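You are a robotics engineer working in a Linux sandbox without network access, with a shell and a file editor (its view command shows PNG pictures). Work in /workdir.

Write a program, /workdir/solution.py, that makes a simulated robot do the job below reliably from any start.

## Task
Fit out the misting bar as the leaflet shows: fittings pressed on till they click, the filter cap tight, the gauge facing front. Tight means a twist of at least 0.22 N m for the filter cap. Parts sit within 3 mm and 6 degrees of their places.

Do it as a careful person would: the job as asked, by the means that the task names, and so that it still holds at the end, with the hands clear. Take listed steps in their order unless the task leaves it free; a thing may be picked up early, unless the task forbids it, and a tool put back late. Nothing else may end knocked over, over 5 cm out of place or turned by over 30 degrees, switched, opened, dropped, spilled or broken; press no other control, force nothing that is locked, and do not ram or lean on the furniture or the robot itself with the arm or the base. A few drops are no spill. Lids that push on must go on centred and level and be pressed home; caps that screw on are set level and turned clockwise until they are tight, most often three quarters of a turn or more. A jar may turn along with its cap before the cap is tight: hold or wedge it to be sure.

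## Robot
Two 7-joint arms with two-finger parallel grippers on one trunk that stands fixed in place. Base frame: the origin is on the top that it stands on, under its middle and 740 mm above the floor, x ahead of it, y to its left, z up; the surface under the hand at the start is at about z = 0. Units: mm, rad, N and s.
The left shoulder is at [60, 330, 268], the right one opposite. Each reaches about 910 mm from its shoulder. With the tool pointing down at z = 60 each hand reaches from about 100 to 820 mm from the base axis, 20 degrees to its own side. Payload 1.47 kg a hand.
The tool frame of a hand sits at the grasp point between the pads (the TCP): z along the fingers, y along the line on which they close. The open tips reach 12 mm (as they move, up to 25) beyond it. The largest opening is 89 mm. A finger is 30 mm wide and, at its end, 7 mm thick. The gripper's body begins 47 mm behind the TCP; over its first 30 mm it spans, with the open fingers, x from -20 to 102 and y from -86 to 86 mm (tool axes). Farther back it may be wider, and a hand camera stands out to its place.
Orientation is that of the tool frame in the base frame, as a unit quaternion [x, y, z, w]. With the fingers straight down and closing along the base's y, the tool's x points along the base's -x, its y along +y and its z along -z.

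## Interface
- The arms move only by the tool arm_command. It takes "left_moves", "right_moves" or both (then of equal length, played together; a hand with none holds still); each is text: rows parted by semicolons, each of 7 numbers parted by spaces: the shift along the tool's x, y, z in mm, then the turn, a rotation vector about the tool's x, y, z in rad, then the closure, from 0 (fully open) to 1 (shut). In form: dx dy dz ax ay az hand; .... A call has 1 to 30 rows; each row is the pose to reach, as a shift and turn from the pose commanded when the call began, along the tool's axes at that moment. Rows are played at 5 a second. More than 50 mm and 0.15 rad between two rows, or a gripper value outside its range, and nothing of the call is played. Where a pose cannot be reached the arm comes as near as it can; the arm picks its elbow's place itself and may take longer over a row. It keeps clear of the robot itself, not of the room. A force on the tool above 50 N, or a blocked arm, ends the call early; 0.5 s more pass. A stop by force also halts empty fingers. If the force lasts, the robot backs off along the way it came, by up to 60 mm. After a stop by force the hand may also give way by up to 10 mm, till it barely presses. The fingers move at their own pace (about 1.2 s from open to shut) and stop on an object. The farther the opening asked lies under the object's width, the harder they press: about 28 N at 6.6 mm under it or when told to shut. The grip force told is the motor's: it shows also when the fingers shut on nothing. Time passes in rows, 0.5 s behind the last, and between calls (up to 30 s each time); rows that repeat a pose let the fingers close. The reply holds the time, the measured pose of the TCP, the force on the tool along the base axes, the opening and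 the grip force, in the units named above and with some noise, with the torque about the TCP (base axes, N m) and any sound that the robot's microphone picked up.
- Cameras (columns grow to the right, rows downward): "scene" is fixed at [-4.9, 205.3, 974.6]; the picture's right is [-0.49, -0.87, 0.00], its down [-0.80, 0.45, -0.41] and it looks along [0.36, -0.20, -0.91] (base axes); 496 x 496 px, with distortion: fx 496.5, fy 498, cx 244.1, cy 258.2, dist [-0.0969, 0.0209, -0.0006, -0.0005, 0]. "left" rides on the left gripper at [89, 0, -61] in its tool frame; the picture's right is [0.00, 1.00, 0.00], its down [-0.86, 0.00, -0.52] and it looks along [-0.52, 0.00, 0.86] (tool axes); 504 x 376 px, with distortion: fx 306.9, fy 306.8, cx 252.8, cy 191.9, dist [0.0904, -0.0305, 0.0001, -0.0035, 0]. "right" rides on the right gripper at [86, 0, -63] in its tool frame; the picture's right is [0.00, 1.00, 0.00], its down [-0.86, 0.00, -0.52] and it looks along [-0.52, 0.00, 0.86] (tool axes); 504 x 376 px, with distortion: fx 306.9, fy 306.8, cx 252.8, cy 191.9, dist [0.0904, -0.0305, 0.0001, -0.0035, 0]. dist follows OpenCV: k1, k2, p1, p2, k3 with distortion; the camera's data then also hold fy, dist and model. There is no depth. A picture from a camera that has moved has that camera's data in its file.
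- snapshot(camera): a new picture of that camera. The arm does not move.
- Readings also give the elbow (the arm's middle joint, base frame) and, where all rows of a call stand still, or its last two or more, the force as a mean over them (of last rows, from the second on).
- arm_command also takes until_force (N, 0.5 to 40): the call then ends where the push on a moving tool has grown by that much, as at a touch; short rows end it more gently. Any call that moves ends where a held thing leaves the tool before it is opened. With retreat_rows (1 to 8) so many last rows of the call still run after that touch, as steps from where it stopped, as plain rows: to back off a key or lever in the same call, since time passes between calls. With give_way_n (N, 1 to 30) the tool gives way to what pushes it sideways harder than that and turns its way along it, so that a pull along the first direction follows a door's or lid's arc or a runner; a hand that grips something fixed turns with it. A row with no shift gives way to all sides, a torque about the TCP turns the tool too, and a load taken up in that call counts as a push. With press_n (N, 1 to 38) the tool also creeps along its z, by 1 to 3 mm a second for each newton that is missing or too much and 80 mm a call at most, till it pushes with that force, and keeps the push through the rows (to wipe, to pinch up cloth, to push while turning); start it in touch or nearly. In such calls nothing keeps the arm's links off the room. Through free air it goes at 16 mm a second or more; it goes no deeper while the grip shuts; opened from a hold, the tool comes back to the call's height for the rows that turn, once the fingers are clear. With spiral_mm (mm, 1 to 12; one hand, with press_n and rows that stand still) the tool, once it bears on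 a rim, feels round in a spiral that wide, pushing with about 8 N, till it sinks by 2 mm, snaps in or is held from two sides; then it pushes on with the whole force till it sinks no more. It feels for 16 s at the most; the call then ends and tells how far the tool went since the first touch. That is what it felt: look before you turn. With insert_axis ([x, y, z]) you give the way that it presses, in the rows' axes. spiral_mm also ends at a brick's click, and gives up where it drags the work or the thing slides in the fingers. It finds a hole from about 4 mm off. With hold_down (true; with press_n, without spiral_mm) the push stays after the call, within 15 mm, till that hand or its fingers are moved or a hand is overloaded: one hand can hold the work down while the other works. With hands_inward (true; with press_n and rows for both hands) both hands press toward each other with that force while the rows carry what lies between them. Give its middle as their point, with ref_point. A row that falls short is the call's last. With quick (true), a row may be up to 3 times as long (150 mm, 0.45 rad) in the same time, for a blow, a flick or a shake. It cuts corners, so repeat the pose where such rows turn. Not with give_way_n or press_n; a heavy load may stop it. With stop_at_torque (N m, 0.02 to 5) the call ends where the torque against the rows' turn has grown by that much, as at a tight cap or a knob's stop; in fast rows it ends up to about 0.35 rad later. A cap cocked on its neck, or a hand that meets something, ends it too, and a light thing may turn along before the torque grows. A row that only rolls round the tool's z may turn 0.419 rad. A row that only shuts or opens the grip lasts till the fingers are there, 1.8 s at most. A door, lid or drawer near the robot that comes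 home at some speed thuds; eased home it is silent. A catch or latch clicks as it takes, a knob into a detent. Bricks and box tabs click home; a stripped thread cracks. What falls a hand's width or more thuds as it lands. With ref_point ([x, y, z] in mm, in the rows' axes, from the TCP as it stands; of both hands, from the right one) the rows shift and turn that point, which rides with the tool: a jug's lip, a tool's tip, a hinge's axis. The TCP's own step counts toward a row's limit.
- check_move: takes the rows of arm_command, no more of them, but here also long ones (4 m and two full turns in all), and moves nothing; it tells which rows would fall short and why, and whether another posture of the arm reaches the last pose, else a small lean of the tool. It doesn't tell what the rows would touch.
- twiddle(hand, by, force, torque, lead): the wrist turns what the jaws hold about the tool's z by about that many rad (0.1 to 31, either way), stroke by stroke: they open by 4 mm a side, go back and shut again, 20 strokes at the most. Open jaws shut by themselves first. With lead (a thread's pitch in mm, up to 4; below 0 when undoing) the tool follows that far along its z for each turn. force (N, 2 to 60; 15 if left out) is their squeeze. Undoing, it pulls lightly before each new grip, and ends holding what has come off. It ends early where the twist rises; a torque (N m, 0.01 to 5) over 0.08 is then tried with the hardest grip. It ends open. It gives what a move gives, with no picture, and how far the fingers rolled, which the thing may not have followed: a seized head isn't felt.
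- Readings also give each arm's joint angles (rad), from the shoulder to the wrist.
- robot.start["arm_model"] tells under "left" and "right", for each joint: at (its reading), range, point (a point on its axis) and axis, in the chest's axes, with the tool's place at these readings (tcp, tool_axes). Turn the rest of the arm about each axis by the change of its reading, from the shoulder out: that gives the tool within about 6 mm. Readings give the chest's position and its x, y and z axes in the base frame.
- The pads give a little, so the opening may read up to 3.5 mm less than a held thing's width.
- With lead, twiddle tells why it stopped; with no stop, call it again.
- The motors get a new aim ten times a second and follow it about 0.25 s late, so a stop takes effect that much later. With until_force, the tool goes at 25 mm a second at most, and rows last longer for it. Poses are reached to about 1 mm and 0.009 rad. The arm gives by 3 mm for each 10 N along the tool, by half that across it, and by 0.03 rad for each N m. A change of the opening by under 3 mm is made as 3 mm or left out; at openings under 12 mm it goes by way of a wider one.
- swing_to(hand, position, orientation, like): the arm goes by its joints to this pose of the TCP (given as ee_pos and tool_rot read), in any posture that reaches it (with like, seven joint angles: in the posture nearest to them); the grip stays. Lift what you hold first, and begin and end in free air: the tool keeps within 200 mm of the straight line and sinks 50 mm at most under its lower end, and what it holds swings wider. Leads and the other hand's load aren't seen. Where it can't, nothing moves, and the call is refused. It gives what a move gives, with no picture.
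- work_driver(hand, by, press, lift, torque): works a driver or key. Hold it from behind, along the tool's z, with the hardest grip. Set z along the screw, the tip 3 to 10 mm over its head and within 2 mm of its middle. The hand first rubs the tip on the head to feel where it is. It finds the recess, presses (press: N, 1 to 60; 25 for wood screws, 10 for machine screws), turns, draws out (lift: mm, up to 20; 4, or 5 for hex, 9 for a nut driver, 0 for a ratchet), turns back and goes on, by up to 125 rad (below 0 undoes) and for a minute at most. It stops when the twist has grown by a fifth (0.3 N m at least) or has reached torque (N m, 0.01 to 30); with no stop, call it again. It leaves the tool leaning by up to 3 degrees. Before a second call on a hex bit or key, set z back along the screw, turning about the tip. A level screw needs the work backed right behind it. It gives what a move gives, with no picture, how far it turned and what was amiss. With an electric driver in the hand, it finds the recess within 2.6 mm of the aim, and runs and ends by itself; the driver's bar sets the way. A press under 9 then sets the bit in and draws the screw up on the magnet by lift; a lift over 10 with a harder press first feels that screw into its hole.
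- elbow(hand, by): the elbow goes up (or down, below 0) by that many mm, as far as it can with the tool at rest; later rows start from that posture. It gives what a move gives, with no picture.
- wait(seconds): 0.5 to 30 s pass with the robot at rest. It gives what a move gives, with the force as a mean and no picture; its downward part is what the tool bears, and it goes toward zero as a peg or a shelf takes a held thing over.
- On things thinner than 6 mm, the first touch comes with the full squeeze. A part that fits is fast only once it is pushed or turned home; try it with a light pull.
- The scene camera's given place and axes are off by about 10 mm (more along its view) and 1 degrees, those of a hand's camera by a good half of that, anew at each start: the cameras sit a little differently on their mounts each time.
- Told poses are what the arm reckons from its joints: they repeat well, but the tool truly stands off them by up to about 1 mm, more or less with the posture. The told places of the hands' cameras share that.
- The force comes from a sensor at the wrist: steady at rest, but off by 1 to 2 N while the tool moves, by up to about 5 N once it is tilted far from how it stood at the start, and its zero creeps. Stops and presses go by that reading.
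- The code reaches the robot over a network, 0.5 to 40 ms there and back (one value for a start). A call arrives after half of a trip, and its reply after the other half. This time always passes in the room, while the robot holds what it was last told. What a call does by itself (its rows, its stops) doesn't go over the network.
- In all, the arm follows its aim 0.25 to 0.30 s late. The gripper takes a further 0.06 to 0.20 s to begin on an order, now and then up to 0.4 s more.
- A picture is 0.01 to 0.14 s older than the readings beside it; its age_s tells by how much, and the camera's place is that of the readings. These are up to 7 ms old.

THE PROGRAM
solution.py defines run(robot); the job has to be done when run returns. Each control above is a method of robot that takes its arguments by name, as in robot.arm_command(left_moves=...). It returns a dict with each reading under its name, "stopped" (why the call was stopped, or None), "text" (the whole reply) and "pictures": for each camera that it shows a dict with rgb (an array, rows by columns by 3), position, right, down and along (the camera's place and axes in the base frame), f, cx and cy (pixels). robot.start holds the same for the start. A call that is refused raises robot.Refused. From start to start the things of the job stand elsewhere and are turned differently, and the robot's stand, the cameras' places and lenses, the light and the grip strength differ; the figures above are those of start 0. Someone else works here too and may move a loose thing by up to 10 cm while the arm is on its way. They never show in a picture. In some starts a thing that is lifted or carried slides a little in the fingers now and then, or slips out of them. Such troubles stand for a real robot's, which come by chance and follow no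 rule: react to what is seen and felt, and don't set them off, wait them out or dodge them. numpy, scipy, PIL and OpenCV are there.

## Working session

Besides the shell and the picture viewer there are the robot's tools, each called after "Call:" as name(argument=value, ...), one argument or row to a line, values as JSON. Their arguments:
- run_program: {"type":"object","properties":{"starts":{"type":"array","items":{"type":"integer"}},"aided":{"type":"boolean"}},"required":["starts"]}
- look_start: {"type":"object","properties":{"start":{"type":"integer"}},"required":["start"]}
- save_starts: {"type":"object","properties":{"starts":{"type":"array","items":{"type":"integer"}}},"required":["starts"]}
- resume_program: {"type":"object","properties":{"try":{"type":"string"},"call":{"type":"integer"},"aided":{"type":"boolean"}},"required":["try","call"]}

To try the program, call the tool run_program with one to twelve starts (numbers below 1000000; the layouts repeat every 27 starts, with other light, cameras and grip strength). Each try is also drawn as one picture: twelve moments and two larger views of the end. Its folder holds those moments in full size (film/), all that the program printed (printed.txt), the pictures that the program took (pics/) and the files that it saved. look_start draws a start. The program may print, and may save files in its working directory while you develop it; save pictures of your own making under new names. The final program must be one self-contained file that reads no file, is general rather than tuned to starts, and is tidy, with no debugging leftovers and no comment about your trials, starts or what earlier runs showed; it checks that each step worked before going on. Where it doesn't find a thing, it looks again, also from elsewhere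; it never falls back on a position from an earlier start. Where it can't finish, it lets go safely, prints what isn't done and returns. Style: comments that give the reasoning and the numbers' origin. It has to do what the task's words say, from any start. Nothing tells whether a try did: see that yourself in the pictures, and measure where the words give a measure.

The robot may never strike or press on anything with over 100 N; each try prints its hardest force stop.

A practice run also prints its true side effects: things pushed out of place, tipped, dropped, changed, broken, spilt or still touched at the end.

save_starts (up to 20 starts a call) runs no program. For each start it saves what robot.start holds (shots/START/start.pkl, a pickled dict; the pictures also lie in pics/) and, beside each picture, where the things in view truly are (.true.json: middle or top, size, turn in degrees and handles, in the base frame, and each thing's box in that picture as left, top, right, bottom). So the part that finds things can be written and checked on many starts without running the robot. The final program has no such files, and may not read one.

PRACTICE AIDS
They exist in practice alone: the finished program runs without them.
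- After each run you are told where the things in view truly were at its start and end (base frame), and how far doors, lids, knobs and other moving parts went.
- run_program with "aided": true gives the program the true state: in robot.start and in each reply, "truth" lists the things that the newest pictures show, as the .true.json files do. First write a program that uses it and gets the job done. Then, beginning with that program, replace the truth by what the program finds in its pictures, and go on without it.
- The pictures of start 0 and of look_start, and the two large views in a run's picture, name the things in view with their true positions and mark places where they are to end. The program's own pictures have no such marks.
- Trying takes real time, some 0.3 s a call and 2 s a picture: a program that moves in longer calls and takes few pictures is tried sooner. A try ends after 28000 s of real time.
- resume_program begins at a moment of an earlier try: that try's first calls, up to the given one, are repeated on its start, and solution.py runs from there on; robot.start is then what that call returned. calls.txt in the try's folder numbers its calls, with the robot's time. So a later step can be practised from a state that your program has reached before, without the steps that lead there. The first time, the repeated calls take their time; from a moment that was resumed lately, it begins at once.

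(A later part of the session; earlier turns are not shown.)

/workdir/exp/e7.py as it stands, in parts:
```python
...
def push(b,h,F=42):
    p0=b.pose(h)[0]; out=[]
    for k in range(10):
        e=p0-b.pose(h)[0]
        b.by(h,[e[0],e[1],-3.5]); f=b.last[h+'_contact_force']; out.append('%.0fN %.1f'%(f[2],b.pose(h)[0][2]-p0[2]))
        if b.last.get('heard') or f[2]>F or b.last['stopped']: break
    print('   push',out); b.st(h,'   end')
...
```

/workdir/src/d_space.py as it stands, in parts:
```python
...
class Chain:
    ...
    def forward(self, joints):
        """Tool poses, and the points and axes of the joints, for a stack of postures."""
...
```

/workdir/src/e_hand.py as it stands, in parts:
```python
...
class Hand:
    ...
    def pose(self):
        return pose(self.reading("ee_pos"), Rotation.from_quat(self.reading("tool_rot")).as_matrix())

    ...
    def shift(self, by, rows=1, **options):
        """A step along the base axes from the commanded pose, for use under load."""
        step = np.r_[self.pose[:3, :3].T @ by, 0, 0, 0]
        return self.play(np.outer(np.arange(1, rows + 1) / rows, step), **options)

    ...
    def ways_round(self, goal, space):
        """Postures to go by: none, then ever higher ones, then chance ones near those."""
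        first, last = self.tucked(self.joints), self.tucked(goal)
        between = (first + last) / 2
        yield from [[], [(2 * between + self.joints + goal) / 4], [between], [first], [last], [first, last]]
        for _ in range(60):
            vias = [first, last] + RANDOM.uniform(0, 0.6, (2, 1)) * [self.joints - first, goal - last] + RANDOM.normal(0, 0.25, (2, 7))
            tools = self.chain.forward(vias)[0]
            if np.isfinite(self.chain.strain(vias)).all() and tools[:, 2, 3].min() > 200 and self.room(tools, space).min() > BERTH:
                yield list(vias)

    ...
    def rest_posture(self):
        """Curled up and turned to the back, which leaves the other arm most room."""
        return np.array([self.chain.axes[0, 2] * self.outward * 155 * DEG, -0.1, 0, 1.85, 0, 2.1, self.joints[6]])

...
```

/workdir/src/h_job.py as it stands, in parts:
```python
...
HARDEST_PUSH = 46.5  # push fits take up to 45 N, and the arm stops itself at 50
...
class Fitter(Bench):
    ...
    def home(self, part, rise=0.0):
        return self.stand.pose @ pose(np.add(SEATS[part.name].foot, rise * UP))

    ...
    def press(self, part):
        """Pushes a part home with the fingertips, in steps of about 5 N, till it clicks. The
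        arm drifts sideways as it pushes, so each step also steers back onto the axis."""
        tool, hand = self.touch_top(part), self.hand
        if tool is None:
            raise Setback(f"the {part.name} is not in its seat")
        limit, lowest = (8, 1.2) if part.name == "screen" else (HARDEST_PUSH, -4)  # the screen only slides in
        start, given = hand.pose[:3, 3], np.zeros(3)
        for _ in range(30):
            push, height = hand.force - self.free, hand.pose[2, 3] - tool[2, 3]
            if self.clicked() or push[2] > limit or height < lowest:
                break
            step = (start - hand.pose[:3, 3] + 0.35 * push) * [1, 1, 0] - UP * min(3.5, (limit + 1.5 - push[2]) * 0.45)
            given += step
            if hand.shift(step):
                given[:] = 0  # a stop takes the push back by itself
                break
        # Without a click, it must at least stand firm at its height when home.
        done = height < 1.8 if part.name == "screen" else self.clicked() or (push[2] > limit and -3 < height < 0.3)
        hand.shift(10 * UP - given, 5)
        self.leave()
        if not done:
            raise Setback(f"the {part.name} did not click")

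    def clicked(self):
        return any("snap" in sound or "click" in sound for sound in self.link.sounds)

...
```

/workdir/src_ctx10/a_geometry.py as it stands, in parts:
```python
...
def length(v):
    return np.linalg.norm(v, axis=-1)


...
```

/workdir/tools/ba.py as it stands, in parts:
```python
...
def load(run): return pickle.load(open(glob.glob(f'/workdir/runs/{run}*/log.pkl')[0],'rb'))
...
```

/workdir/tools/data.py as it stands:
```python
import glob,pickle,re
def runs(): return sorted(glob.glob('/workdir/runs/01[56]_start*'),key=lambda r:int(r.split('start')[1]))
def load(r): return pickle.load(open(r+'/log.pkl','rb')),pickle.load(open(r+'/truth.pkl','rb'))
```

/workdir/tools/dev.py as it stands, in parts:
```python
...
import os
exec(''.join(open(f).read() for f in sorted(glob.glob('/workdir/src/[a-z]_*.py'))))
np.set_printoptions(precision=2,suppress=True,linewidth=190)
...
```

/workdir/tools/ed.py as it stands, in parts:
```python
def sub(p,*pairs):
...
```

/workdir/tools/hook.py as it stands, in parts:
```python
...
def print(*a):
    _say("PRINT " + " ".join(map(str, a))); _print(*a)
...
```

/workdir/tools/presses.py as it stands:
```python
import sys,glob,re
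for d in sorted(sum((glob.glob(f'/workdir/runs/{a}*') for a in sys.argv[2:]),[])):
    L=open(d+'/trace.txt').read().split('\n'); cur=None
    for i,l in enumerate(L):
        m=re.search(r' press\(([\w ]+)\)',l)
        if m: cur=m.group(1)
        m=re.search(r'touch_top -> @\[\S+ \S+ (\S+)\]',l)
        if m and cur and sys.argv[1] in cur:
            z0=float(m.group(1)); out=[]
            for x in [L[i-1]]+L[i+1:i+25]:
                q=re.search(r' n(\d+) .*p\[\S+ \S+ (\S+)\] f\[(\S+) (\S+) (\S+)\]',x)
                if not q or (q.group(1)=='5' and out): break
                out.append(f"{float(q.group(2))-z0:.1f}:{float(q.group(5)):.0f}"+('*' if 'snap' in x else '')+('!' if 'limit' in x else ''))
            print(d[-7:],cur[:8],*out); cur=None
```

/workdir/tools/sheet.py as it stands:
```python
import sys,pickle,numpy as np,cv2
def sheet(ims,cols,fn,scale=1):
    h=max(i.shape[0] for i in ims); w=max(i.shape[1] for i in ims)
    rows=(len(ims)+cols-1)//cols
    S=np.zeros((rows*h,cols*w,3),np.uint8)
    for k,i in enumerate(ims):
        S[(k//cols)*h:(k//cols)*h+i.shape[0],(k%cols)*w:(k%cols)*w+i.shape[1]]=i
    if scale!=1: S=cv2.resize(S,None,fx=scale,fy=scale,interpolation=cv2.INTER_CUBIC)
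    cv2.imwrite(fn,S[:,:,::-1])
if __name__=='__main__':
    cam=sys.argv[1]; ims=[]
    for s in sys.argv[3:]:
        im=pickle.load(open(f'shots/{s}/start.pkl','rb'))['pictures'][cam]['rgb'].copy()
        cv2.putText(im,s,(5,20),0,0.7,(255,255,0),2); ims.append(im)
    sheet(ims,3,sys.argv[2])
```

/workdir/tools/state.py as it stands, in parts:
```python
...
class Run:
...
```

```bash
cd /workdir && cat > /tmp/l2.py <<'E'
exec(open('/workdir/tools/state.py').read())
A=pickle.load(open('/tmp/likes.pkl','rb')); R=Run('034_start41'); c=R.b.hands[1].chain
w=c.forward(A[:,:7])[1][:,5]-c.shoulder
d=length(w[:,:2])
e=[0,30,60,90,120,150,180,220,260,300,2000]
for a,b in zip(e,e[1:]):
    m=(d>=a)&(d<b); print(a,m.sum(),(A[m,7]==1).sum(),(A[m,7]==2).sum())
print(A[(A[:,7]==1)&(d>120)].round(1), d[(A[:,7]==1)&(d>120)])
print(length((c.forward(R.b.hands[1].rest_posture()[None])[1][:,5]-c.shoulder)[:,:2]))
E
python3 /tmp/l2.py
```

```text
0 16 1 3
30 32 4 1
60 82 5 3
90 126 7 0
120 181 8 6
150 208 5 7
180 364 6 14
220 976 0 2
260 943 0 2
300 4624 1 90
[[  2.2  -1.1   0.2   1.7   0.2   1.5  -0.2   1.  699.5]
 [  1.4  -1.   -0.1   1.4  -0.3   1.1  -1.    1.  897.9]
 [  2.4  -1.    0.3   2.   -0.3   1.9  -1.7   1.  511.8]
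 [  2.6  -1.2  -0.3   1.8  -0.3   1.7  -1.1   1.  603. ]
 [  1.4  -1.1  -0.2   1.4   0.3   1.8  -0.3   1.  752.1]
 [  2.2  -1.4  -0.1   2.    0.2   2.   -1.5   1.  526.6]
 [  2.7  -1.1   0.3   1.9   0.4   1.4   0.1   1.  633. ]
 [  2.4  -1.2  -0.2   1.8  -0.3   1.4  -1.5   1.  730.3]
 [  2.5  -1.2  -0.3   2.   -0.2   2.1  -1.2   1.  494.6]
 [  2.4  -1.2   0.4   2.1   0.1   1.5  -0.6   1.  539.9]
 [  1.4  -0.8   0.4   1.9  -0.4   1.5  -0.7   1.  599. ]
 [  2.   -1.1  -0.1   1.6   0.1   1.7  -0.8   1.  675.1]
 [  1.4  -1.3   0.4   2.1   0.    1.5  -1.6   1.  550.2]
 [  2.8  -1.2   0.4   1.9  -0.    1.3  -1.7   1.  635.1]
 [  1.4  -1.    0.4   1.8   0.1   1.4  -1.7   1.  655.8]
 [  1.3  -0.9   0.5   1.7  -0.2   1.7  -2.1   1.  610.1]
 [  2.1  -1.1   0.3   1.6  -0.1   1.8  -1.3   1.  678.6]
 [  2.5  -1.3   0.2   1.3  -0.2   1.8  -2.    1.  753.4]
 [  2.8  -1.4   0.2   2.1  -0.3   1.8  -0.8   1.  557.7]
 [  2.6  -1.3  -0.2   1.8  -0.1   1.6  -2.    1.  672.3]] [129.27 143.52 136.2  178.33 215.52 149.22 143.97 160.75 146.23 182.04 157.37 127.93 176.88 192.3  160.43 198.45 185.97 349.82 143.37 185.59]
[373.81]
```

```bash
cd /workdir && cat tools/plan5.py | cut -c1-200; cat tools/par.sh; ls tools
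```

```text
exec(open('/workdir/tools/plan1.py').read().split("if __name__")[0])
def put(b,h,q,gap=None):
    t=h.chain.tool_at(q); r=b.link.reply=dict(b.link.reply)
    r[h.side+'_joint angles']=q; r[h.side+'_ee_pos']=t[:3,3]; r[h.side+'_tool_rot']=Rotation.from_matrix(t[:3,:3]).as_quat()
    if gap is not None: r[h.side+'_finger_gap']=gap
class V: pass
DEBUG=os.environ.get('DEBUG')
def fake_swing(b,h):
    def swing(q): h.n+=1; h.trail.append(h.joints); put(b,h,q)
    h.grip=lambda g: put(b,h,h.joints,g)
    h.swing=swing; h.n=0
def tryarrive(b,w):
    try: b.arrive(w); return ''
    except Setback as e: put(b,w.hand,w.joints); return ' NOWAY'
exec(open('/workdir/tools/state.py').read())
ST=sorted(glob.glob('/workdir/data/states/*')); have={r.split('start')[1] for r in ST}
ALL=ST+[r for r in runs() if r.split('start')[1] not in have]
if len(sys.argv)>2: ALL=[r for r in ALL if r.split('start')[-1] in sys.argv[2:]]
def bench_of(run):
    if 'states' not in run: return fake_bench(run)
    b=Run(run).bench(part='green riser',holds=True); f='/workdir/data/clutter_'+run.split('/')[-1]+'.pkl'
    if os.path.exists(f): b.clutter[0].shape.balls=pickle.load(open(f,'rb'))
    if abs(heading(b.leaflet.pose[:3,0]))>8*DEG: b.leaflet.pose=pose((440,b.leaflet.middle[1],0))
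    return b
for run in ALL[int(sys.argv[1])::2]:
    b=bench_of(run); P={p.name:p for p in b.parts}; 
    for h in b.hands: fake_swing(b,h); put(b,h,h.rest_posture())
    def snap(h):
        v=V(); v.hand=h; v.eye=(h.pose@h.mount)[:3,3]; return v
    b.snap=snap; line=[]
    for n in list(SEATS)[:int(os.environ.get('N',12))]:
        p=P[n]; t0=time.time(); w=best_move(b,p,p.pose,*b.seat_goals(p)); out=''
        if not w or w.cost>AWKWARD:
            pl=b.lay_out(p,w.cost-1.5 if w else np.inf,not w)
            if pl: out=f'RELAY c{pl[0].cost:.0f} t{angle(pl[1][0][:3,2],UP)/DEG:.0f} '; p.pose=pl[1][0]; r=laid_down(p,raised(p.pose,-hovering(p,p.pose,Space(b.things(p)))),Space(b.things(p))); p.pose
            elif not w: out='FAIL '+str([(q.name,q.middle.round()) for q in b.parts if length(q.middle-p.middle)<120])
        if w:
            h=w.hand; put(b,h,h.joints,w.opening); out+=tryarrive(b,w); b.hand=h; h.part,h.hold,h.grasp=p,w.hold,inverse(w.hold.tool); p.pose=None; put(b,h,h.joints,w.hold.width)
            way,=best_ways(h,b.space(h),[h.hold],*b.seat_goals(p),MARGIN-2.5); seat=SEATS[n]; out+=tryarrive(b,way).replace('WAY','CARRY')
            q=h.chain.solve(raised(way.frame@h.hold.tool,seat.foot[2]+seat.mouth+20-way.frame[2,3])[None],way.joints[None])[0][0]; put(b,h,q,w.hold.width)
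            out+=f"{h.side[0]}{w.cost:.0f}"; taken=[snap(h)]; o=b.other(h); o.n=0; c=(h.pose@h.grasp)[:3,3]; t1=time.time(); S=[]
            for k in range(2):
                v=b.watch(taken)
                if not v and DEBUG:
                    sv=b.side_views(taken); sp=b.space(o,parked=False); print('  ',n,'side views',len(sv),'from',o.joints.round(1))
                    for q in sv[:2]:
                        for wy in list(o.ways_round(q,sp))[:6:5]:
                            J=np.vstack([np.linspace(a,z,3+int(np.abs(z-a).max()/.1)) for a,z in zip([o.joints,*wy],[*wy,q])]); T=o.chain.forward(J)[0]
                            g=0.1*length(T[:,None,:3,3]-T[[0,-1],:3,3])-4
                            for nm,kind in zip('ftr',sp.kinds()):
                                r1,r2=o.room(T,kind),o.chain.room(J,kind); r=np.minimum(r1,r2); need=np.minimum(BERTH,(r[[0,-1]]+g).min(1)); i=(r-need).argmin()
                                if (r<need).any(): print('      ',q.round(1),len(wy),nm,f'{i}/{len(J)} hand {r1[i]:.0f} links {r2[i]:.0f} need {need[i]:.0f} ends',r[[0,-1]].round())
                    break
                if v: taken.append(v); S.append(unit(c-v.eye))
            out+=(f" V{len(S)}" if len(S)<2 else "")
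            try: b.park(o)
            except Setback: out+=' NOPARK'
            h.part=None; put(b,h,h.chain.perch(way.joints,100),w.opening); put(b,o,o.rest_posture())
        b.stand.reshape(b.stand.shape.joined(p.shape,pose(SEATS[n].foot))); b.parts.remove(p)
        line.append(f"{n[0]+n.split()[1][0] if ' ' in n else n[:3]}:{out}" if len(out)>2 else out)
    print(run[-7:],'|'.join(line),flush=True)
#!/bin/bash
export OMP_NUM_THREADS=1 OPENBLAS_NUM_THREADS=1
f=$1; shift
python3 $f 0 "$@" > /tmp/o0 2>&1 & python3 $f 1 "$@" > /tmp/o1 2>&1; wait; cat /tmp/o0 /tmp/o1
ba.py
build.sh
casts.py
casts2.py
casts3.py
column.py
column2.py
column3.py
cross.py
cross2.py
data.py
dbg.py
dev.py
ed.py
g1.py
g2.py
held.py
hook.py
label.py
leaf.py
leaf2.py
leaf3.py
likes.py
m1.py
nozzles.py
ortho.py
par.sh
pics.py
pixels.py
plan1.py
plan2.py
plan3.py
plan4.py
plan5.py
pres.py
presses.py
reclutter.py
refine_stand.py
refusals.py
replay.py
selfroom.py
setdowns.py
sheet.py
showlabel.py
showlog.py
slides.py
state.py
t1.py
test_parts.py
tr.sh
truth.py
where.py
```

```bash
cd /workdir && cp -r src /tmp/src_base && (sed 's|/workdir/src/|/tmp/src_base/|' tools/dev.py > /dev/null); grep -n "PRINT\|press(yellow nozzle\|press(coupling" data/034/034_start38/trace.txt | cut -c1-100; python3 tools/presses.py "yellow nozzle" 034_start38 | cut -c1-250; python3 tools/presses.py coupling 034_start38 034_start41 034_start46| cut -c1-400
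```

```text
601: 356 t 662.2 c   92   press(yellow nozzle)
1177: 692 t1369.8 c  217   press(coupling)
1200: 707 t1392.2 c  218   PRINT coupling: the coupling did not click
1218: 713 t1408.9 c  219   press(coupling)
1451: 851 t1679.5 c  254 PRINT The misting bar is fitted out.
start38 yellow n -0.2:1
start38 coupling 10.5:1 9.7:6 8.6:13 4.0:11 3.1:21 2.7:28 -2.0:27 -2.1:38 -2.1:45 -1.8:4!
start38 coupling 3.8:2 3.2:7 2.7:14 2.0:20 1.1:26 -2.9:24*
start41 coupling 10.7:-0 10.4:5 9.3:10 4.6:8 4.3:13 3.8:18 3.2:22 -0.7:22*
start46 coupling 9.2:0 8.2:6 4.1:5 2.7:11 1.5:17 -1.9:19*
```

```bash
cd /workdir && tools/tr.sh 034_start38 346 368 | cut -c1-150; tools/tr.sh 034_start38 684 722 | grep -v still_there| cut -c1-150; grep -n "COUPLING =" -A3 src/b_kit.py
```

```text
 346 t 653.2 . r n1 p[269.2 158.5 151.9] f[-0.7 -2.0 4.3] tz0.12 g18.0
 347 t 653.9 . r n1 p[269.2 158.4 151.9] f[-0.8 -0.3 4.0] tz0.07 g18.0
 348 t 654.7 . r n1 p[269.0 158.3 151.3] f[-1.1 -1.4 7.7] tz0.08 g18.0
 349 t 655.4 . r n1 p[269.0 158.3 150.8] f[-0.8 -1.8 9.3] tz0.09 g18.0
 350 t 656.1 . r n1 p[268.9 158.1 149.9] f[-0.4 -0.1 12.0] tz0.11 g18.0
 351 t 656.9 . r n1 p[268.9 158.4 147.2] f[-0.7 -0.1 12.0] tz0.06 g18.0
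 352 t 657.6 . r n1 p[268.7 158.4 146.7] f[-0.7 0.1 -3.6] tz0.01 g18.0 HEARD snap
 352 t 657.6 set_down -> -0.33
 352 t 657.6 let_go(30.80)
 353 t 658.8 . r n1 p[269.8 158.6 147.7] f[-0.6 0.1 -1.3] tz0.01 g31.2
 354 t 659.9 . r n3 p[270.2 158.8 168.1] f[-0.8 0.4 -1.3] tz0.04 g31.2
 355 t 660.8 . r n2 p[270.7 159.6 235.6] f[-0.5 0.2 -1.6] tz0.01 g31.2
 356 t 662.2 . r n1 p[270.8 159.8 235.8] f[-0.3 0.1 -1.5] tz0.00 g0.0
 356 t 662.2 press(yellow nozzle)
 356 t 662.2 touch_top(yellow nozzle)
 356 t 662.2 come_over(yellow nozzle, <r c0.0 phi0 lean0u w0 o0 h0.0 q[1.2 0.2 0.0 1.8 0.0 1.2 -1.8]>)
 358 t 665.1 still_there -> True err[-1.4 -0.4] yaw0.2 at[220 127 93]
 358 t 665.1 come_over -> @[242.5 160.8 186.2]
 359 t 668.4 . r n3 {'until_force': 6.0} p[242.0 160.5 203.5] f[0.3 0.1 0.2] tz0.00 g0.0
 360 t 671.2 . r n13 {'until_force': 3} p[242.8 161.3 186.0] f[-0.1 0.4 0.7] tz0.00 g0.0 STOP stopped in row 12 (right hand): the force on the tool ch
 360 t 671.2 touch_top -> @[242.5 160.8 186.2]
 361 t 672.7 . r n5 p[242.5 160.5 196.1] f[0.1 -0.1 -0.1] tz0.00 g0.0
 362 t 673.5 . r n1 p[242.0 160.0 235.0] f[-0.1 0.2 -0.4] tz-0.01 g0.0
 362 t 673.5 fit_out -> True
 362 t 673.5 fit_out(red nozzle)
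 362 t 673.5 mount(red nozzle)
 362 t 673.5 lay_out(red nozzle, 7.78, False)
 362 t 673.5 lay_out -> (<l c2.2 phi105 lean16d w18 o31 h1.4 q[-0.4 -0.2 0.0 2.6 0.1 1.0 -0.3]>,.)
 362 t 673.5 take(red nozzle, <l c2.2 phi105 lean16d w18 o31 h1.4 q[-0.4 -0.2 0.0 2.6 0.1 1.0 -0.3]>)
 368 t 704.4 . l n1 p[346.2 429.5 235.0] f[0.1 -0.2 0.3] tz-0.02 g30.8
 684 t1359.8 sight_load -> True err[0.6 -0.2 -0.4] tilt 1.7/1
 685 t1360.9 . l n1 {'until_force': 6.0} p[116.3 89.6 91.6] f[0.2 -0.5 -0.6] tz-0.03 g25.3
 686 t1363.1 . l n7 {'until_force': 4} p[116.1 90.0 79.6] f[0.1 -0.1 1.0] tz0.00 g25.3 STOP stopped in row 7 (left hand): the force on the tool change
 687 t1363.8 . l n1 p[116.1 89.7 78.9] f[-0.3 0.5 4.9] tz-0.03 g25.3
 688 t1364.6 . l n1 p[116.1 89.6 79.0] f[0.0 2.2 1.3] tz-0.05 g25.3
 688 t1364.6 set_down -> 0.72
 688 t1364.6 let_go(39.40)
 689 t1365.7 . l n1 p[116.5 88.6 78.9] f[0.2 -0.3 0.2] tz-0.02 g39.2
 690 t1366.9 . l n3 p[116.5 87.9 99.1] f[0.1 -0.2 -0.1] tz-0.03 g39.2
 691 t1368.2 . l n4 p[116.4 87.5 235.0] f[0.3 -0.1 0.2] tz0.00 g39.2
 692 t1369.8 . l n1 p[116.4 87.7 235.2] f[0.1 -0.3 0.0] tz-0.03 g0.0
 692 t1369.8 press(coupling)
 692 t1369.8 touch_top(coupling)
 692 t1369.8 come_over(coupling, <l c0.1 phi20 lean20u w0 o0 h1.4 q[1.5 -0.5 0.0 2.6 -0.1 1.4 -1.7]>)
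 694 t1373.9 come_over -> @[98.4 99.5 123.9]
 695 t1380.2 . l n6 {'until_force': 6.0} p[98.8 99.7 149.6] f[-0.1 -0.3 0.6] tz-0.02 g0.0
 696 t1382.8 . l n17 {'until_force': 3} p[98.9 99.0 134.4] f[-0.1 -0.4 0.9] tz0.00 g0.0 STOP stopped in row 10 (left hand): the force on the tool chan
 696 t1382.8 touch_top -> @[98.4 99.5 123.9]
 697 t1383.5 . l n1 p[98.9 98.3 133.6] f[0.1 -0.3 6.0] tz-0.01 g0.0
 698 t1384.2 . l n1 p[98.5 97.1 132.5] f[0.2 0.3 12.6] tz-0.01 g0.0
 699 t1385.0 . l n1 p[98.7 101.4 127.9] f[-0.8 1.5 10.7] tz-0.01 g0.0
 700 t1385.7 . l n1 p[99.1 100.2 127.0] f[-0.6 6.7 21.2] tz-0.04 g0.0
 701 t1386.5 . l n1 p[99.0 100.2 126.6] f[-0.6 8.9 28.3] tz-0.05 g0.0
 702 t1387.2 . l n1 p[98.6 103.0 121.9] f[0.3 10.5 27.1] tz-0.01 g0.0
 703 t1387.9 . l n1 p[98.7 102.9 121.8] f[-1.2 15.0 38.1] tz0.01 g0.0
 704 t1388.7 . l n1 p[98.7 103.0 121.8] f[-0.3 15.0 44.7] tz0.02 g0.0
 705 t1389.5 . l n1 p[98.6 103.8 122.1] f[-0.5 2.7 4.1] tz-0.02 g0.0 STOP stopped in row 1 (left hand): the force on the tool passed its limit at 52 N
 706 t1391.0 . l n5 p[98.8 102.7 131.5] f[-0.1 -0.3 0.4] tz-0.02 g0.0
 707 t1392.2 . l n3 p[98.7 102.4 235.1] f[-0.1 -0.3 0.4] tz-0.02 g0.0
 707 t1392.2 press XX Setback: the coupling did not click
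 707 t1392.2 PRINT coupling: the coupling did not click
 707 t1392.2 recover(coupling, .)
 707 t1392.2 free_hand()
 708 t1393.0 . l n1 p[98.7 102.6 245.1] f[0.0 -0.4 0.3] tz-0.01 g0.0
 708 t1393.0 catch_up(())
 708 t1393.0 in_seat(coupling)
 708 t1393.0 touch_top(coupling)
 708 t1393.0 come_over(coupling, <l c0.1 phi20 lean20d w0 o0 h1.4 q[1.5 -0.5 0.0 2.6 -0.1 1.4 1.4]>)
 710 t1398.3 come_over -> @[97.8 99.3 123.9]
 711 t1404.6 . l n6 {'until_force': 6.0} p[98.3 99.6 149.4] f[0.1 -0.3 0.4] tz0.00 g0.0
 712 t1407.8 . l n17 {'until_force': 3} p[98.0 99.4 127.9] f[0.0 0.3 1.7] tz-0.01 g0.0 STOP stopped in row 13 (left hand): the force on the tool chang
 712 t1407.8 touch_top -> @[97.8 99.3 123.9]
 713 t1408.9 . l n3 p[98.5 99.6 234.6] f[0.0 -0.2 0.1] tz-0.01 g0.0
 713 t1408.9 in_seat -> True
 713 t1408.9 press(coupling)
 713 t1408.9 touch_top(coupling)
 713 t1408.9 come_over(coupling, <l c0.1 phi20 lean20d w0 o0 h1.4 q[1.5 -0.5 0.0 2.6 -0.1 1.4 1.4]>)
 715 t1411.1 come_over -> @[97.8 99.3 123.9]
 716 t1417.4 . l n6 {'until_force': 6.0} p[97.8 99.3 149.5] f[0.0 -0.2 0.7] tz-0.01 g0.0
 717 t1420.6 . l n17 {'until_force': 3} p[97.6 99.2 127.7] f[-0.1 0.6 1.7] tz-0.02 g0.0 STOP stopped in row 14 (left hand): the force on the tool chan
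 717 t1420.6 touch_top -> @[97.8 99.3 123.9]
 718 t1421.3 . l n1 p[97.8 98.0 127.1] f[-1.6 0.0 7.2] tz-0.01 g0.0
 719 t1422.1 . l n1 p[97.3 97.6 126.6] f[0.1 -0.2 13.8] tz-0.01 g0.9
 720 t1422.8 . l n1 p[97.3 98.3 125.9] f[-0.4 -0.2 19.7] tz0.00 g1.1
 721 t1423.6 . l n1 p[98.0 97.6 125.0] f[-0.6 0.6 26.0] tz0.02 g2.0
 722 t1424.3 . l n1 p[97.0 99.3 121.0] f[-0.2 -1.1 23.5] tz-0.01 g2.4 HEARD snap
150:COUPLING = [("brass", 0, 22, 13.2), ("brass", 22, 34, 9.9), ("brass", 34, 54, 6.5, 5.5)]
151-GAUGE_STEM = [("brass", 0, 16, SPIGOT_RADIUS), ("brass", 16, 20, 8.5), ("brass", 20, 30, 6)]
152-DIAL = pose(UP * 51) @ turn(X, 90 * DEG)  # its z looks out of the face, along the gauge's -y
153-
```

```bash
cd /workdir && python3 tools/presses.py tap 034_ | cut -c1-200; grep -n "PRINT" runs/034_start25/trace.txt runs/034_start48/trace.txt | cut -c1-170; cat tools/presses.py
```

```text
start23 tap -0.7:1 -1.5:7 -2.0:15 -2.5:22 -3.3:26*
start25 tap 0.0:0 -0.6:6 -0.9:14 -1.1:20 -2.1:27*
start38 tap -0.5:2 -1.2:8 -1.7:16 -2.1:24 -3.1:31*
start41 tap 0.6:2 0.3:7 -0.3:18 -0.5:24 -1.4:28*
start46 tap 1.5:0 1.3:4 1.1:9 1.0:12 0.7:15 0.3:19 -0.1:22*
start48 tap 0.4:1 0.2:7 0.0:14 -0.1:19 -1.3:22*
start53 tap 0.3:1 0.3:6 0.1:14 0.0:18 -0.1:24 -1.1:29*
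runs/034_start25/trace.txt:524: 290 t 528.9 c   76   PRINT yellow nozzle: the yellow nozzle slipped out
runs/034_start25/trace.txt:1307: 762 t1463.6 c  234 PRINT The misting bar is fitted out.
runs/034_start48/trace.txt:1173: 709 t1380.0 c  168   PRINT gauge: the gauge slipped out
runs/034_start48/trace.txt:1352: 815 t1577.2 c  183 PRINT The misting bar is fitted out.
import sys,glob,re
for d in sorted(sum((glob.glob(f'/workdir/runs/{a}*') for a in sys.argv[2:]),[])):
    L=open(d+'/trace.txt').read().split('\n'); cur=None
    for i,l in enumerate(L):
        m=re.search(r' press\(([\w ]+)\)',l)
        if m: cur=m.group(1)
        m=re.search(r'touch_top -> @\[\S+ \S+ (\S+)\]',l)
        if m and cur and sys.argv[1] in cur:
            z0=float(m.group(1)); out=[]
            for x in [L[i-1]]+L[i+1:i+25]:
                q=re.search(r' n(\d+) .*p\[\S+ \S+ (\S+)\] f\[(\S+) (\S+) (\S+)\]',x)
                if not q or (q.group(1)=='5' and out): break
                out.append(f"{float(q.group(2))-z0:.1f}:{float(q.group(5)):.0f}"+('*' if 'snap' in x else '')+('!' if 'limit' in x else ''))
            print(d[-7:],cur[:8],*out); cur=None
```

```bash
cd /workdir && python3 - <<'E'
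exec(open('tools/ed.py').read())
sub('h_job.py',
('''        limit, lowest = (8, 1.2) if part.name == "screen" else (HARDEST_PUSH, -4)  # the screen only slides in
        start, given = hand.pose[:3, 3], np.zeros(3)
''','''        limit, lowest = (8, 1.2) if part.name == "screen" else (HARDEST_PUSH, -5)  # the screen only slides in
        start, given, stopped = hand.pose[:3, 3], np.zeros(3), None
'''),
('''            if hand.shift(step):
                given[:] = 0  # a stop takes the push back by itself
                break
        # Without a click, it must at least stand firm at its height when home.
        done = height < 1.8 if part.name == "screen" else self.clicked() or (push[2] > limit and -3 < height < 0.3)
''','''            if stopped := hand.shift(step):
                given[:] = 0  # a stop takes the push back by itself
                break
        # Without a click, it must have been at its height when home from the first, and stand firm there.
        firm = (stopped or push[2] > limit) and start[2] - tool[2, 3] < min(0.8, height + 1.2)
        done = height < 1.8 if part.name == "screen" else self.clicked() or firm
'''))
sub('e_hand.py',
('''            tools = self.chain.forward(vias)[0]
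''','''            vias[:, 1] = np.maximum(vias[:, 1], -0.8)  # leaning farther back, the robot picks a posture of its own
            tools = self.chain.forward(vias)[0]
'''))
E
grep -n "^class Part" -A32 src/b_kit.py | head -60; (nohup tools/par.sh tools/plan5.py 14 41 53 26 9 23 48 21 20 > /tmp/plan_new.txt 2>&1 &); tools/build.sh dev
```

```text
229:class Part(Thing):
230-    """A loose part. It may lie, lean or stand, on the table, on a board or in a rack."""
231-
232-    flat = False
233-
234-    def __init__(self, name, shape, colour, width, heights=(13, 30), more=()):
235-        super().__init__(name, shape, [(colour, width, height) for height in heights] + list(more), reaches=(6, 4, 3, 2))
236-        self.spigot = 16.0 if name in ("gauge", "stopper") or "riser" in name else 0.0
237-        # The turns about its axis that leave it looking the same, and those at which the pads
238-        # may close on it: the gauge has its faces and its rim.
239-        turns = {"gauge": circle(2), "tap": circle(6)}.get(name, circle(24))
240-        self.rolls = [0, np.pi / 2] if name == "gauge" else [0]
241-        self.twins = turn(UP, turns)
242-        if name == "screen":  # its two ends are alike
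243-            self.twins = np.concatenate([self.twins, about(shape.middle, np.r_[0, 0, 0, np.pi * X]) @ self.twins])
244-        self.squat = name in ("cap", "tap")  # these lie on their foot
245-        self.rests = shape.rests()
246-        self.mounted = None  # its pose on the stand, while it is there but not yet fast
247-        self.holds = []
248-
249-
250-def make_things():
251-    stand = Thing("stand", stand_shape(), [("green", 22, 50)])
252-    boards = [Thing("board", board_shape(rack_length), [("wood", 150, 5)]) for rack_length in RACK_LENGTHS]
253-    leaflet = Thing("leaflet", leaflet_shape(), [("metal", 200, 60)], np.linspace(-0.5, 0.5, 7), (40, 24, 12, 8, 5, 3))  # it faces its reader
254-    parts = [Part(f"{c} riser", turned(riser_profile(c, tall)), c, 16, (15, 50)) for c, tall in RISERS.items()]
255-    parts += [Part("cap", turned(CAP), "blue", 45, (30,)), Part("tap", tap_shape(), "red", 30, (15,)),
256-              Part("coupling", turned(COUPLING), "brass", 24, (17,)),
257-              Part("gauge", gauge_shape(), "brass", 14, (15, 33), [("metal", 30, 62)]),
258-              Part("screen", turned(SCREEN), "blue", 16, (16, 50, 58))]
259-    parts += [Part(f"{c} nozzle", turned(nozzle_profile(c)), c, 18, (14,)) for c in RISERS]
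260-    parts += [Part("stopper", turned(STOPPER), "white", 18, (15,))]
261-    return stand, boards, leaflet, parts
2546 solution.py
```

Call:
run_program(
  starts=[44,237,238,278,298,265,247,291,47],
  aided=true,
)

```text
start 44: the program ran to its end; ended at 1685 s after 838 calls; force stops 0; side effects: none; picture: runs/040_start44/film.png
truly, at the start (base frame, mm): misting bar stand middle [261.0, -20.0, 37.0], turned 27.0 degrees; red riser pipe middle [213.0, 198.0, 16.0], turned -162.0 degrees; red mist nozzle middle [279.0, 252.0, 18.0], turned 31.0 degrees; yellow riser pipe middle [388.0, 291.0, 61.0], turned -91.0 degrees; yellow mist nozzle middle [197.0, 263.0, 18.0], turned 78.0 degrees; green riser pipe middle [389.0, 351.0, 74.0], turned -91.0 degrees; green mist nozzle middle [444.0, 340.0, 13.0], turned -41.0 degrees; filter cap middle [292.0, -345.0, 22.0], turned -73.0 degrees; pressure gauge middle [368.0, -321.0, 47.0], turned -73.0 degrees; end stopper middle [198.0, -288.0, 20.0], turned 38.0 degrees; tap grip middle [414.0, 140.0, 8.0], turned 80.0 degrees; leaflet middle [558.0, 32.0, 133.0], turned -88.0 degrees; ware board middle [308.0, 292.0, 13.0], turned -91.0 degrees
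truly, at the end (base frame, mm): misting bar stand middle [261.0, -20.0, 37.0], turned 26.0 degrees; red riser pipe middle [326.0, 52.0, 75.0], turned -77.0 degrees; red mist nozzle middle [326.0, 52.0, 120.0], turned 147.0 degrees; yellow riser pipe middle [263.0, 21.0, 88.0], turned 71.0 degrees; yellow mist nozzle middle [263.0, 21.0, 144.0], turned -87.0 degrees; green riser pipe middle [200.0, -10.0, 100.0], turned 1.0 degrees; green mist nozzle middle [200.0, -10.0, 170.0], turned -22.0 degrees; filter cap middle [299.0, -41.0, 76.0], turned 110.0 degrees; pressure gauge middle [367.0, -8.0, 73.0], turned 27.0 degrees; end stopper middle [138.0, -41.0, 56.0], turned -61.0 degrees; tap grip middle [228.0, -77.0, 55.0], turned -92.0 degrees; hose coupling middle [170.0, -106.0, 71.0], turned 93.0 degrees
red nozzle: the red nozzle slipped out
coupling: the left hand did not get there: stopped in row 4 (left hand): the held thing left the tool; the commanded pose is now the measured one
coupling: the coupling slipped out
The misting bar is fitted out.

start 237: the program ran to its end; ended at 1491 s after 788 calls; force stops 0; side effects: none; picture: runs/040_start237/film.png
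truly, at the start (base frame, mm): misting bar stand middle [252.0, -115.0, 37.0], turned -88.0 degrees; filter screen middle [209.0, -384.0, 34.0], turned 126.0 degrees; red riser pipe middle [477.0, 248.0, 10.0], turned -131.0 degrees; red mist nozzle middle [338.0, 262.0, 18.0], turned 22.0 degrees; yellow riser pipe middle [390.0, 190.0, 61.0], turned -90.0 degrees; yellow mist nozzle middle [273.0, 248.0, 18.0], turned 138.0 degrees; green riser pipe middle [390.0, 250.0, 74.0], turned -90.0 degrees; green mist nozzle middle [413.0, 39.0, 9.0], turned 161.0 degrees; filter cap middle [343.0, -444.0, 22.0], turned -38.0 degrees; pressure gauge middle [440.0, -449.0, 17.0], turned 151.0 degrees; end stopper middle [352.0, -321.0, 20.0], turned 163.0 degrees; tap grip middle [400.0, 84.0, 15.0], turned -63.0 degrees; leaflet middle [558.0, -106.0, 133.0], turned -88.0 degrees; ware board middle [310.0, 190.0, 13.0], turned -90.0 degrees; ware board middle [310.0, -390.0, 13.0], turned -90.0 degrees
truly, at the end (base frame, mm): misting bar stand middle [252.0, -115.0, 37.0], turned -88.0 degrees; red riser pipe middle [290.0, -203.0, 75.0], turned -100.0 degrees; red mist nozzle middle [290.0, -203.0, 119.0], turned -68.0 degrees; yellow riser pipe middle [288.0, -133.0, 88.0], turned 12.0 degrees; yellow mist nozzle middle [288.0, -133.0, 145.0], turned -51.0 degrees; green riser pipe middle [286.0, -63.0, 100.0], turned -173.0 degrees; green mist nozzle middle [286.0, -63.0, 169.0], turned -66.0 degrees; filter cap middle [216.0, -141.0, 76.0], turned 71.0 degrees; pressure gauge middle [219.0, -216.0, 73.0], turned -89.0 degrees; end stopper middle [284.0, 7.0, 56.0], turned -3.0 degrees; tap grip middle [214.0, -61.0, 55.0], turned 32.0 degrees; hose coupling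 middle [212.0, 4.0, 71.0], turned 125.0 degrees
The misting bar is fitted out.

start 238: the program ran to its end; ended at 82 s after 50 calls; force stops 0; side effects: none; picture: runs/040_start238/film.png
truly, at the start (base frame, mm): misting bar stand middle [273.0, 276.0, 37.0], turned 179.0 degrees; filter screen middle [381.0, -193.0, 34.0], turned 21.0 degrees; red riser pipe middle [199.0, 374.0, 17.0], turned -36.0 degrees; red mist nozzle middle [336.0, 506.0, 18.0], turned 30.0 degrees; yellow riser pipe middle [390.0, 490.0, 61.0], turned -90.0 degrees; yellow mist nozzle middle [354.0, 372.0, 9.0], turned -62.0 degrees; green riser pipe middle [390.0, 550.0, 74.0], turned -90.0 degrees; green mist nozzle middle [134.0, 442.0, 9.0], turned -2.0 degrees; filter cap middle [292.0, -160.0, 22.0], turned 130.0 degrees; pressure gauge middle [374.0, -142.0, 47.0], turned -87.0 degrees; end stopper middle [230.0, -174.0, 20.0], turned 86.0 degrees; tap grip middle [323.0, 450.0, 17.0], turned -127.0 degrees; hose coupling middle [240.0, 535.0, 36.0], turned -90.0 degrees; ware board middle [310.0, 490.0, 13.0], turned -90.0 degrees; tea towel middle [283.0, -354.0, 18.0], its own corners [[276.0, -341.0, 1.0], [230.0, -446.0, 5.0], [239.0, -439.0, 14.0], [391.0, -278.0, 1.0]], 30% lying open; ware board middle [292.0, -101.0, 13.0], turned -87.0 degrees
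truly, at the end (base frame, mm): misting bar stand middle [273.0, 276.0, 37.0], turned 179.0 degrees; filter screen middle [381.0, -193.0, 34.0], turned 21.0 degrees; red riser pipe middle [199.0, 374.0, 17.0], turned -36.0 degrees; red mist nozzle middle [336.0, 506.0, 18.0], turned 30.0 degrees; yellow riser pipe middle [390.0, 490.0, 61.0], turned -90.0 degrees; yellow mist nozzle middle [354.0, 372.0, 9.0], turned -62.0 degrees; green riser pipe middle [390.0, 550.0, 74.0], turned -90.0 degrees; green mist nozzle middle [134.0, 442.0, 9.0], turned -2.0 degrees; filter cap middle [292.0, -160.0, 22.0], turned 130.0 degrees; pressure gauge middle [374.0, -142.0, 47.0], turned -87.0 degrees; end stopper middle [230.0, -174.0, 20.0], turned 86.0 degrees; tap grip middle [323.0, 450.0, 17.0], turned -127.0 degrees; hose coupling middle [240.0, 535.0, 36.0], turned -90.0 degrees; tea towel middle [283.0, -354.0, 18.0], its own corners [[276.0, -341.0, 1.0], [230.0, -446.0, 5.0], [239.0, -439.0, 14.0], [391.0, -278.0, 1.0]], 30% lying open; ware board middle [292.0, -101.0, 13.0], turned -87.0 degrees
Stopped: the board is nowhere to be seen
Not done: green riser, yellow riser, red riser, green nozzle, yellow nozzle, red nozzle, stopper, screen, cap, coupling, tap, gauge

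start 278: the program ran to its end; ended at 1584 s after 787 calls; force stops 0; side effects: none; picture: runs/040_start278/film.png
truly, at the start (base frame, mm): misting bar stand middle [233.0, 7.0, 37.0], turned 169.0 degrees; filter screen middle [235.0, -200.0, 34.0], turned -23.0 degrees; red riser pipe middle [217.0, 326.0, 19.0], turned -94.0 degrees; red mist nozzle middle [187.0, 303.0, 14.0], turned 92.0 degrees; yellow riser pipe middle [393.0, 300.0, 61.0], turned -88.0 degrees; yellow mist nozzle middle [287.0, 362.0, 18.0], turned 171.0 degrees; green riser pipe middle [391.0, 360.0, 74.0], turned -88.0 degrees; green mist nozzle middle [286.0, 320.0, 18.0], turned 95.0 degrees; filter cap middle [299.0, -308.0, 22.0], turned -90.0 degrees; pressure gauge middle [379.0, -308.0, 47.0], turned -90.0 degrees; end stopper middle [296.0, -195.0, 20.0], turned -95.0 degrees; tap grip middle [229.0, 243.0, 17.0], turned -133.0 degrees; hose coupling middle [402.0, 177.0, 14.0], turned 40.0 degrees; leaflet middle [558.0, 1.0, 133.0], turned -91.0 degrees; ware board middle [313.0, 297.0, 13.0], turned -88.0 degrees; ware board middle [299.0, -263.0, 13.0], turned -90.0 degrees
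truly, at the end (base frame, mm): misting bar stand middle [233.0, 7.0, 37.0], turned 169.0 degrees; red riser pipe middle [138.0, -11.0, 75.0], turned 56.0 degrees; red mist nozzle middle [138.0, -11.0, 119.0], turned 99.0 degrees; yellow riser pipe middle [207.0, -24.0, 88.0], turned 1.0 degrees; yellow mist nozzle middle [207.0, -24.0, 144.0], turned 42.0 degrees; green riser pipe middle [276.0, -38.0, 100.0], turned -8.0 degrees; green mist nozzle middle [276.0, -38.0, 169.0], turned 178.0 degrees; filter cap middle [216.0, 47.0, 76.0], turned -111.0 degrees; pressure gauge middle [142.0, 62.0, 73.0], turned 169.0 degrees; end stopper middle [344.0, -51.0, 56.0], turned -78.0 degrees; tap grip middle [294.0, 32.0, 55.0], turned 167.0 degrees; hose coupling middle [358.0, 20.0, 71.0], turned 56.0 degrees
The misting bar is fitted out.

start 298: the program ran to its end; ended at 1611 s after 836 calls; force stops 0; side effects: none; picture: runs/040_start298/film.png
truly, at the start (base frame, mm): misting bar stand middle [268.0, 6.0, 37.0], turned -22.0 degrees; filter screen middle [330.0, -179.0, 34.0], turned -81.0 degrees; red riser pipe middle [327.0, 214.0, 18.0], turned 20.0 degrees; red mist nozzle middle [232.0, 240.0, 18.0], turned 86.0 degrees; yellow riser pipe middle [371.0, 303.0, 61.0], turned -84.0 degrees; yellow mist nozzle middle [400.0, 208.0, 18.0], turned -19.0 degrees; green riser pipe middle [365.0, 362.0, 74.0], turned -84.0 degrees; green mist nozzle middle [442.0, 295.0, 9.0], turned -121.0 degrees; filter cap middle [314.0, -349.0, 22.0], turned 31.0 degrees; pressure gauge middle [409.0, -337.0, 19.0], turned 114.0 degrees; end stopper middle [252.0, -248.0, 20.0], turned -152.0 degrees; tap grip middle [175.0, 211.0, 15.0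], turned -50.0 degrees; hose coupling middle [334.0, 265.0, 21.0], turned 67.0 degrees; ware board middle [292.0, 294.0, 13.0], turned -84.0 degrees; leaflet middle [552.0, 23.0, 133.0], turned -89.0 degrees; ware board middle [308.0, -265.0, 13.0], turned -91.0 degrees
truly, at the end (base frame, mm): misting bar stand middle [268.0, 6.0, 37.0], turned -22.0 degrees; red riser pipe middle [365.0, 5.0, 75.0], turned 46.0 degrees; red mist nozzle middle [365.0, 5.0, 119.0], turned 1.0 degrees; yellow riser pipe middle [300.0, 32.0, 88.0], turned -146.0 degrees; yellow mist nozzle middle [300.0, 32.0, 145.0], turned 40.0 degrees; green riser pipe middle [235.0, 59.0, 100.0], turned -148.0 degrees; green mist nozzle middle [236.0, 59.0, 170.0], turned -148.0 degrees; filter cap middle [277.0, -36.0, 76.0], turned -140.0 degrees; pressure gauge middle [347.0, -65.0, 73.0], turned -22.0 degrees; end stopper middle [171.0, 85.0, 56.0], turned 87.0 degrees; tap grip middle [203.0, -6.0, 55.0], turned 96.0 degrees; hose coupling middle [143.0, 19.0, 71.0], turned -90.0 degrees
cap: the left hand's swing was stopped: stopped (left hand): the held thing left the tool; the commanded pose is now the measured one
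cap: the cap slipped out
The misting bar is fitted out.

start 265: the program ran to its end; ended at 2157 s after 1088 calls; force stops 1, the hardest at 50 N; side effects: none; picture: runs/040_start265/film.png
truly, at the start (base frame, mm): misting bar stand middle [273.0, 276.0, 37.0], turned 179.0 degrees; filter screen middle [381.0, -193.0, 34.0], turned 21.0 degrees; red riser pipe middle [199.0, 374.0, 17.0], turned -36.0 degrees; red mist nozzle middle [336.0, 506.0, 18.0], turned 30.0 degrees; yellow riser pipe middle [390.0, 490.0, 61.0], turned -90.0 degrees; yellow mist nozzle middle [354.0, 372.0, 9.0], turned -62.0 degrees; green riser pipe middle [390.0, 550.0, 74.0], turned -90.0 degrees; green mist nozzle middle [134.0, 442.0, 9.0], turned -2.0 degrees; filter cap middle [292.0, -160.0, 22.0], turned 130.0 degrees; pressure gauge middle [374.0, -142.0, 47.0], turned -87.0 degrees; end stopper middle [230.0, -174.0, 20.0], turned 86.0 degrees; tap grip middle [323.0, 450.0, 17.0], turned -127.0 degrees; hose coupling middle [240.0, 535.0, 36.0], turned -90.0 degrees; ware board middle [310.0, 490.0, 13.0], turned -90.0 degrees; leaflet middle [565.0, 152.0, 133.0], turned -91.0 degrees; tea towel middle [283.0, -354.0, 18.0], its own corners [[276.0, -341.0, 1.0], [230.0, -446.0, 5.0], [239.0, -439.0, 14.0], [391.0, -278.0, 1.0]], 30% lying open
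truly, at the end (base frame, mm): misting bar stand middle [273.0, 276.0, 37.0], turned 179.0 degrees; red riser pipe middle [183.0, 241.0, 75.0], turned -59.0 degrees; red mist nozzle middle [183.0, 241.0, 121.0], turned -102.0 degrees; yellow riser pipe middle [253.0, 240.0, 88.0], turned -132.0 degrees; yellow mist nozzle middle [253.0, 240.0, 144.0], turned -150.0 degrees; green riser pipe middle [323.0, 238.0, 100.0], turned 75.0 degrees; green mist nozzle middle [323.0, 238.0, 170.0], turned -144.0 degrees; filter cap middle [249.0, 312.0, 76.0], turned 137.0 degrees; pressure gauge middle [174.0, 314.0, 74.0], turned -62.0 degrees; end stopper middle [393.0, 237.0, 56.0], turned 91.0 degrees; tap grip middle [329.0, 310.0, 55.0], turned 60.0 degrees; hose coupling middle [394.0, 309.0, 71.0], turned -143.0 degrees
green nozzle: something is in the left hand's way
gauge: the gauge slipped out
gauge: the gauge is nowhere to be seen
gauge: something is in the right hand's way
gauge: no hand gets at the gauge to turn it
gauge: no hand gets at the gauge to turn it
gauge: no hand gets at the gauge to turn it
gauge: no hand gets at the gauge to turn it
gauge: no hand gets at the gauge to turn it
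gauge: no hand gets at the gauge to turn it
gauge: no hand gets at the gauge to turn it
Not done: gauge

start 247: the program ran to its end; ended at 1581 s after 804 calls; force stops 0; side effects: none; picture: runs/040_start247/film.png
truly, at the start (base frame, mm): misting bar stand middle [227.0, -35.0, 37.0], turned -17.0 degrees; filter screen middle [320.0, -211.0, 34.0], turned 136.0 degrees; red riser pipe middle [308.0, 232.0, 19.0], turned 135.0 degrees; red mist nozzle middle [349.0, 208.0, 18.0], turned 78.0 degrees; yellow riser pipe middle [390.0, 290.0, 61.0], turned -90.0 degrees; yellow mist nozzle middle [171.0, 256.0, 9.0], turned -163.0 degrees; green riser pipe middle [390.0, 350.0, 74.0], turned -90.0 degrees; green mist nozzle middle [267.0, 229.0, 18.0], turned -49.0 degrees; filter cap middle [312.0, -344.0, 22.0], turned -89.0 degrees; pressure gauge middle [440.0, -328.0, 17.0], turned 167.0 degrees; end stopper middle [176.0, -172.0, 11.0], turned -17.0 degrees; tap grip middle [278.0, 338.0, 17.0], turned 98.0 degrees; hose coupling middle [387.0, 138.0, 14.0], turned -51.0 degrees; leaflet middle [585.0, -68.0, 133.0], turned -90.0 degrees; ware board middle [310.0, 290.0, 13.0], turned -90.0 degrees; ware board middle [311.0, -299.0, 13.0], turned -89.0 degrees
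truly, at the end (base frame, mm): misting bar stand middle [227.0, -34.0, 37.0], turned -17.0 degrees; red riser pipe middle [323.0, -27.0, 75.0], turned 42.0 degrees; red mist nozzle middle [323.0, -27.0, 119.0], turned -44.0 degrees; yellow riser pipe middle [256.0, -6.0, 88.0], turned -98.0 degrees; yellow mist nozzle middle [256.0, -6.0, 145.0], turned -41.0 degrees; green riser pipe middle [190.0, 15.0, 100.0], turned -132.0 degrees; filter cap middle [240.0, -76.0, 76.0], turned 37.0 degrees; pressure gauge middle [311.0, -99.0, 73.0], turned -18.0 degrees; tap grip middle [163.0, -52.0, 55.0], turned 162.0 degrees
The misting bar is fitted out.

start 291: the program ran to its end; ended at 1506 s after 788 calls; force stops 0; side effects: none; picture: runs/040_start291/film.png
truly, at the start (base frame, mm): misting bar stand middle [252.0, -115.0, 37.0], turned -88.0 degrees; filter screen middle [209.0, -384.0, 34.0], turned 126.0 degrees; red riser pipe middle [477.0, 248.0, 10.0], turned -131.0 degrees; red mist nozzle middle [338.0, 262.0, 18.0], turned 22.0 degrees; yellow riser pipe middle [390.0, 190.0, 61.0], turned -90.0 degrees; yellow mist nozzle middle [273.0, 248.0, 18.0], turned 138.0 degrees; green riser pipe middle [390.0, 250.0, 74.0], turned -90.0 degrees; green mist nozzle middle [413.0, 39.0, 9.0], turned 161.0 degrees; filter cap middle [343.0, -444.0, 22.0], turned -38.0 degrees; pressure gauge middle [440.0, -449.0, 17.0], turned 151.0 degrees; end stopper middle [352.0, -321.0, 20.0], turned 163.0 degrees; tap grip middle [400.0, 84.0, 15.0], turned -63.0 degrees; hose coupling middle [166.0, 107.0, 13.0], turned 174.0 degrees; leaflet middle [558.0, -106.0, 133.0], turned -88.0 degrees; ware board middle [310.0, 190.0, 13.0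], turned -90.0 degrees; ware board middle [310.0, -390.0, 13.0], turned -90.0 degrees
truly, at the end (base frame, mm): misting bar stand middle [252.0, -115.0, 37.0], turned -88.0 degrees; red riser pipe middle [292.0, -204.0, 75.0], turned -84.0 degrees; red mist nozzle middle [291.0, -204.0, 120.0], turned -67.0 degrees; yellow riser pipe middle [289.0, -134.0, 88.0], turned 34.0 degrees; yellow mist nozzle middle [289.0, -134.0, 144.0], turned -36.0 degrees; green riser pipe middle [286.0, -64.0, 100.0], turned 37.0 degrees; green mist nozzle middle [286.0, -64.0, 169.0], turned -68.0 degrees; filter cap middle [217.0, -141.0, 76.0], turned 75.0 degrees; pressure gauge middle [220.0, -216.0, 73.0], turned -88.0 degrees; end stopper middle [284.0, 6.0, 56.0], turned 3.0 degrees; tap grip middle [214.0, -61.0, 55.0], turned 32.0 degrees; hose coupling middle [212.0, 4.0, 71.0], turned 102.0 degrees
The misting bar is fitted out.

start 47: the program ran to its end; ended at 1767 s after 865 calls; force stops 1, the hardest at 50 N; side effects: none; picture: runs/040_start47/film.png
truly, at the start (base frame, mm): misting bar stand middle [271.0, 36.0, 37.0], turned 151.0 degrees; filter screen middle [224.0, -342.0, 34.0], turned 141.0 degrees; red riser pipe middle [187.0, 238.0, 15.0], turned 179.0 degrees; red mist nozzle middle [310.0, 350.0, 25.0], turned -90.0 degrees; yellow riser pipe middle [390.0, 290.0, 61.0], turned -90.0 degrees; yellow mist nozzle middle [351.0, 225.0, 18.0], turned 105.0 degrees; green riser pipe middle [390.0, 350.0, 74.0], turned -90.0 degrees; green mist nozzle middle [443.0, 305.0, 9.0], turned 79.0 degrees; filter cap middle [287.0, -316.0, 22.0], turned 99.0 degrees; pressure gauge middle [383.0, -330.0, 47.0], turned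 -94.0 degrees; end stopper middle [327.0, -401.0, 11.0], turned 27.0 degrees; tap grip middle [290.0, 259.0, 17.0], turned 60.0 degrees; hose coupling middle [427.0, 250.0, 21.0], turned 158.0 degrees; leaflet middle [576.0, -45.0, 133.0], turned -88.0 degrees; ware board middle [310.0, 290.0, 13.0], turned -90.0 degrees; ware board middle [306.0, -280.0, 13.0], turned -94.0 degrees
truly, at the end (base frame, mm): misting bar stand middle [271.0, 36.0, 37.0], turned 151.0 degrees; red riser pipe middle [175.0, 48.0, 75.0], turned 71.0 degrees; red mist nozzle middle [175.0, 48.0, 119.0], turned -71.0 degrees; yellow riser pipe middle [236.0, 14.0, 88.0], turned 57.0 degrees; yellow mist nozzle middle [236.0, 15.0, 145.0], turned 84.0 degrees; green riser pipe middle [297.0, -19.0, 100.0], turned 172.0 degrees; green mist nozzle middle [297.0, -19.0, 169.0], turned -107.0 degrees; filter cap middle [266.0, 80.0, 76.0], turned 96.0 degrees; pressure gauge middle [201.0, 116.0, 73.0], turned 151.0 degrees; end stopper middle [359.0, -53.0, 56.0], turned 75.0 degrees; tap grip middle [336.0, 42.0, 55.0], turned 32.0 degrees; hose coupling middle [393.0, 10.0, 71.0], turned 38.0 degrees
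green nozzle: no longer in place: yellow nozzle
stopper: no longer in place: gauge
The misting bar is fitted out.
```

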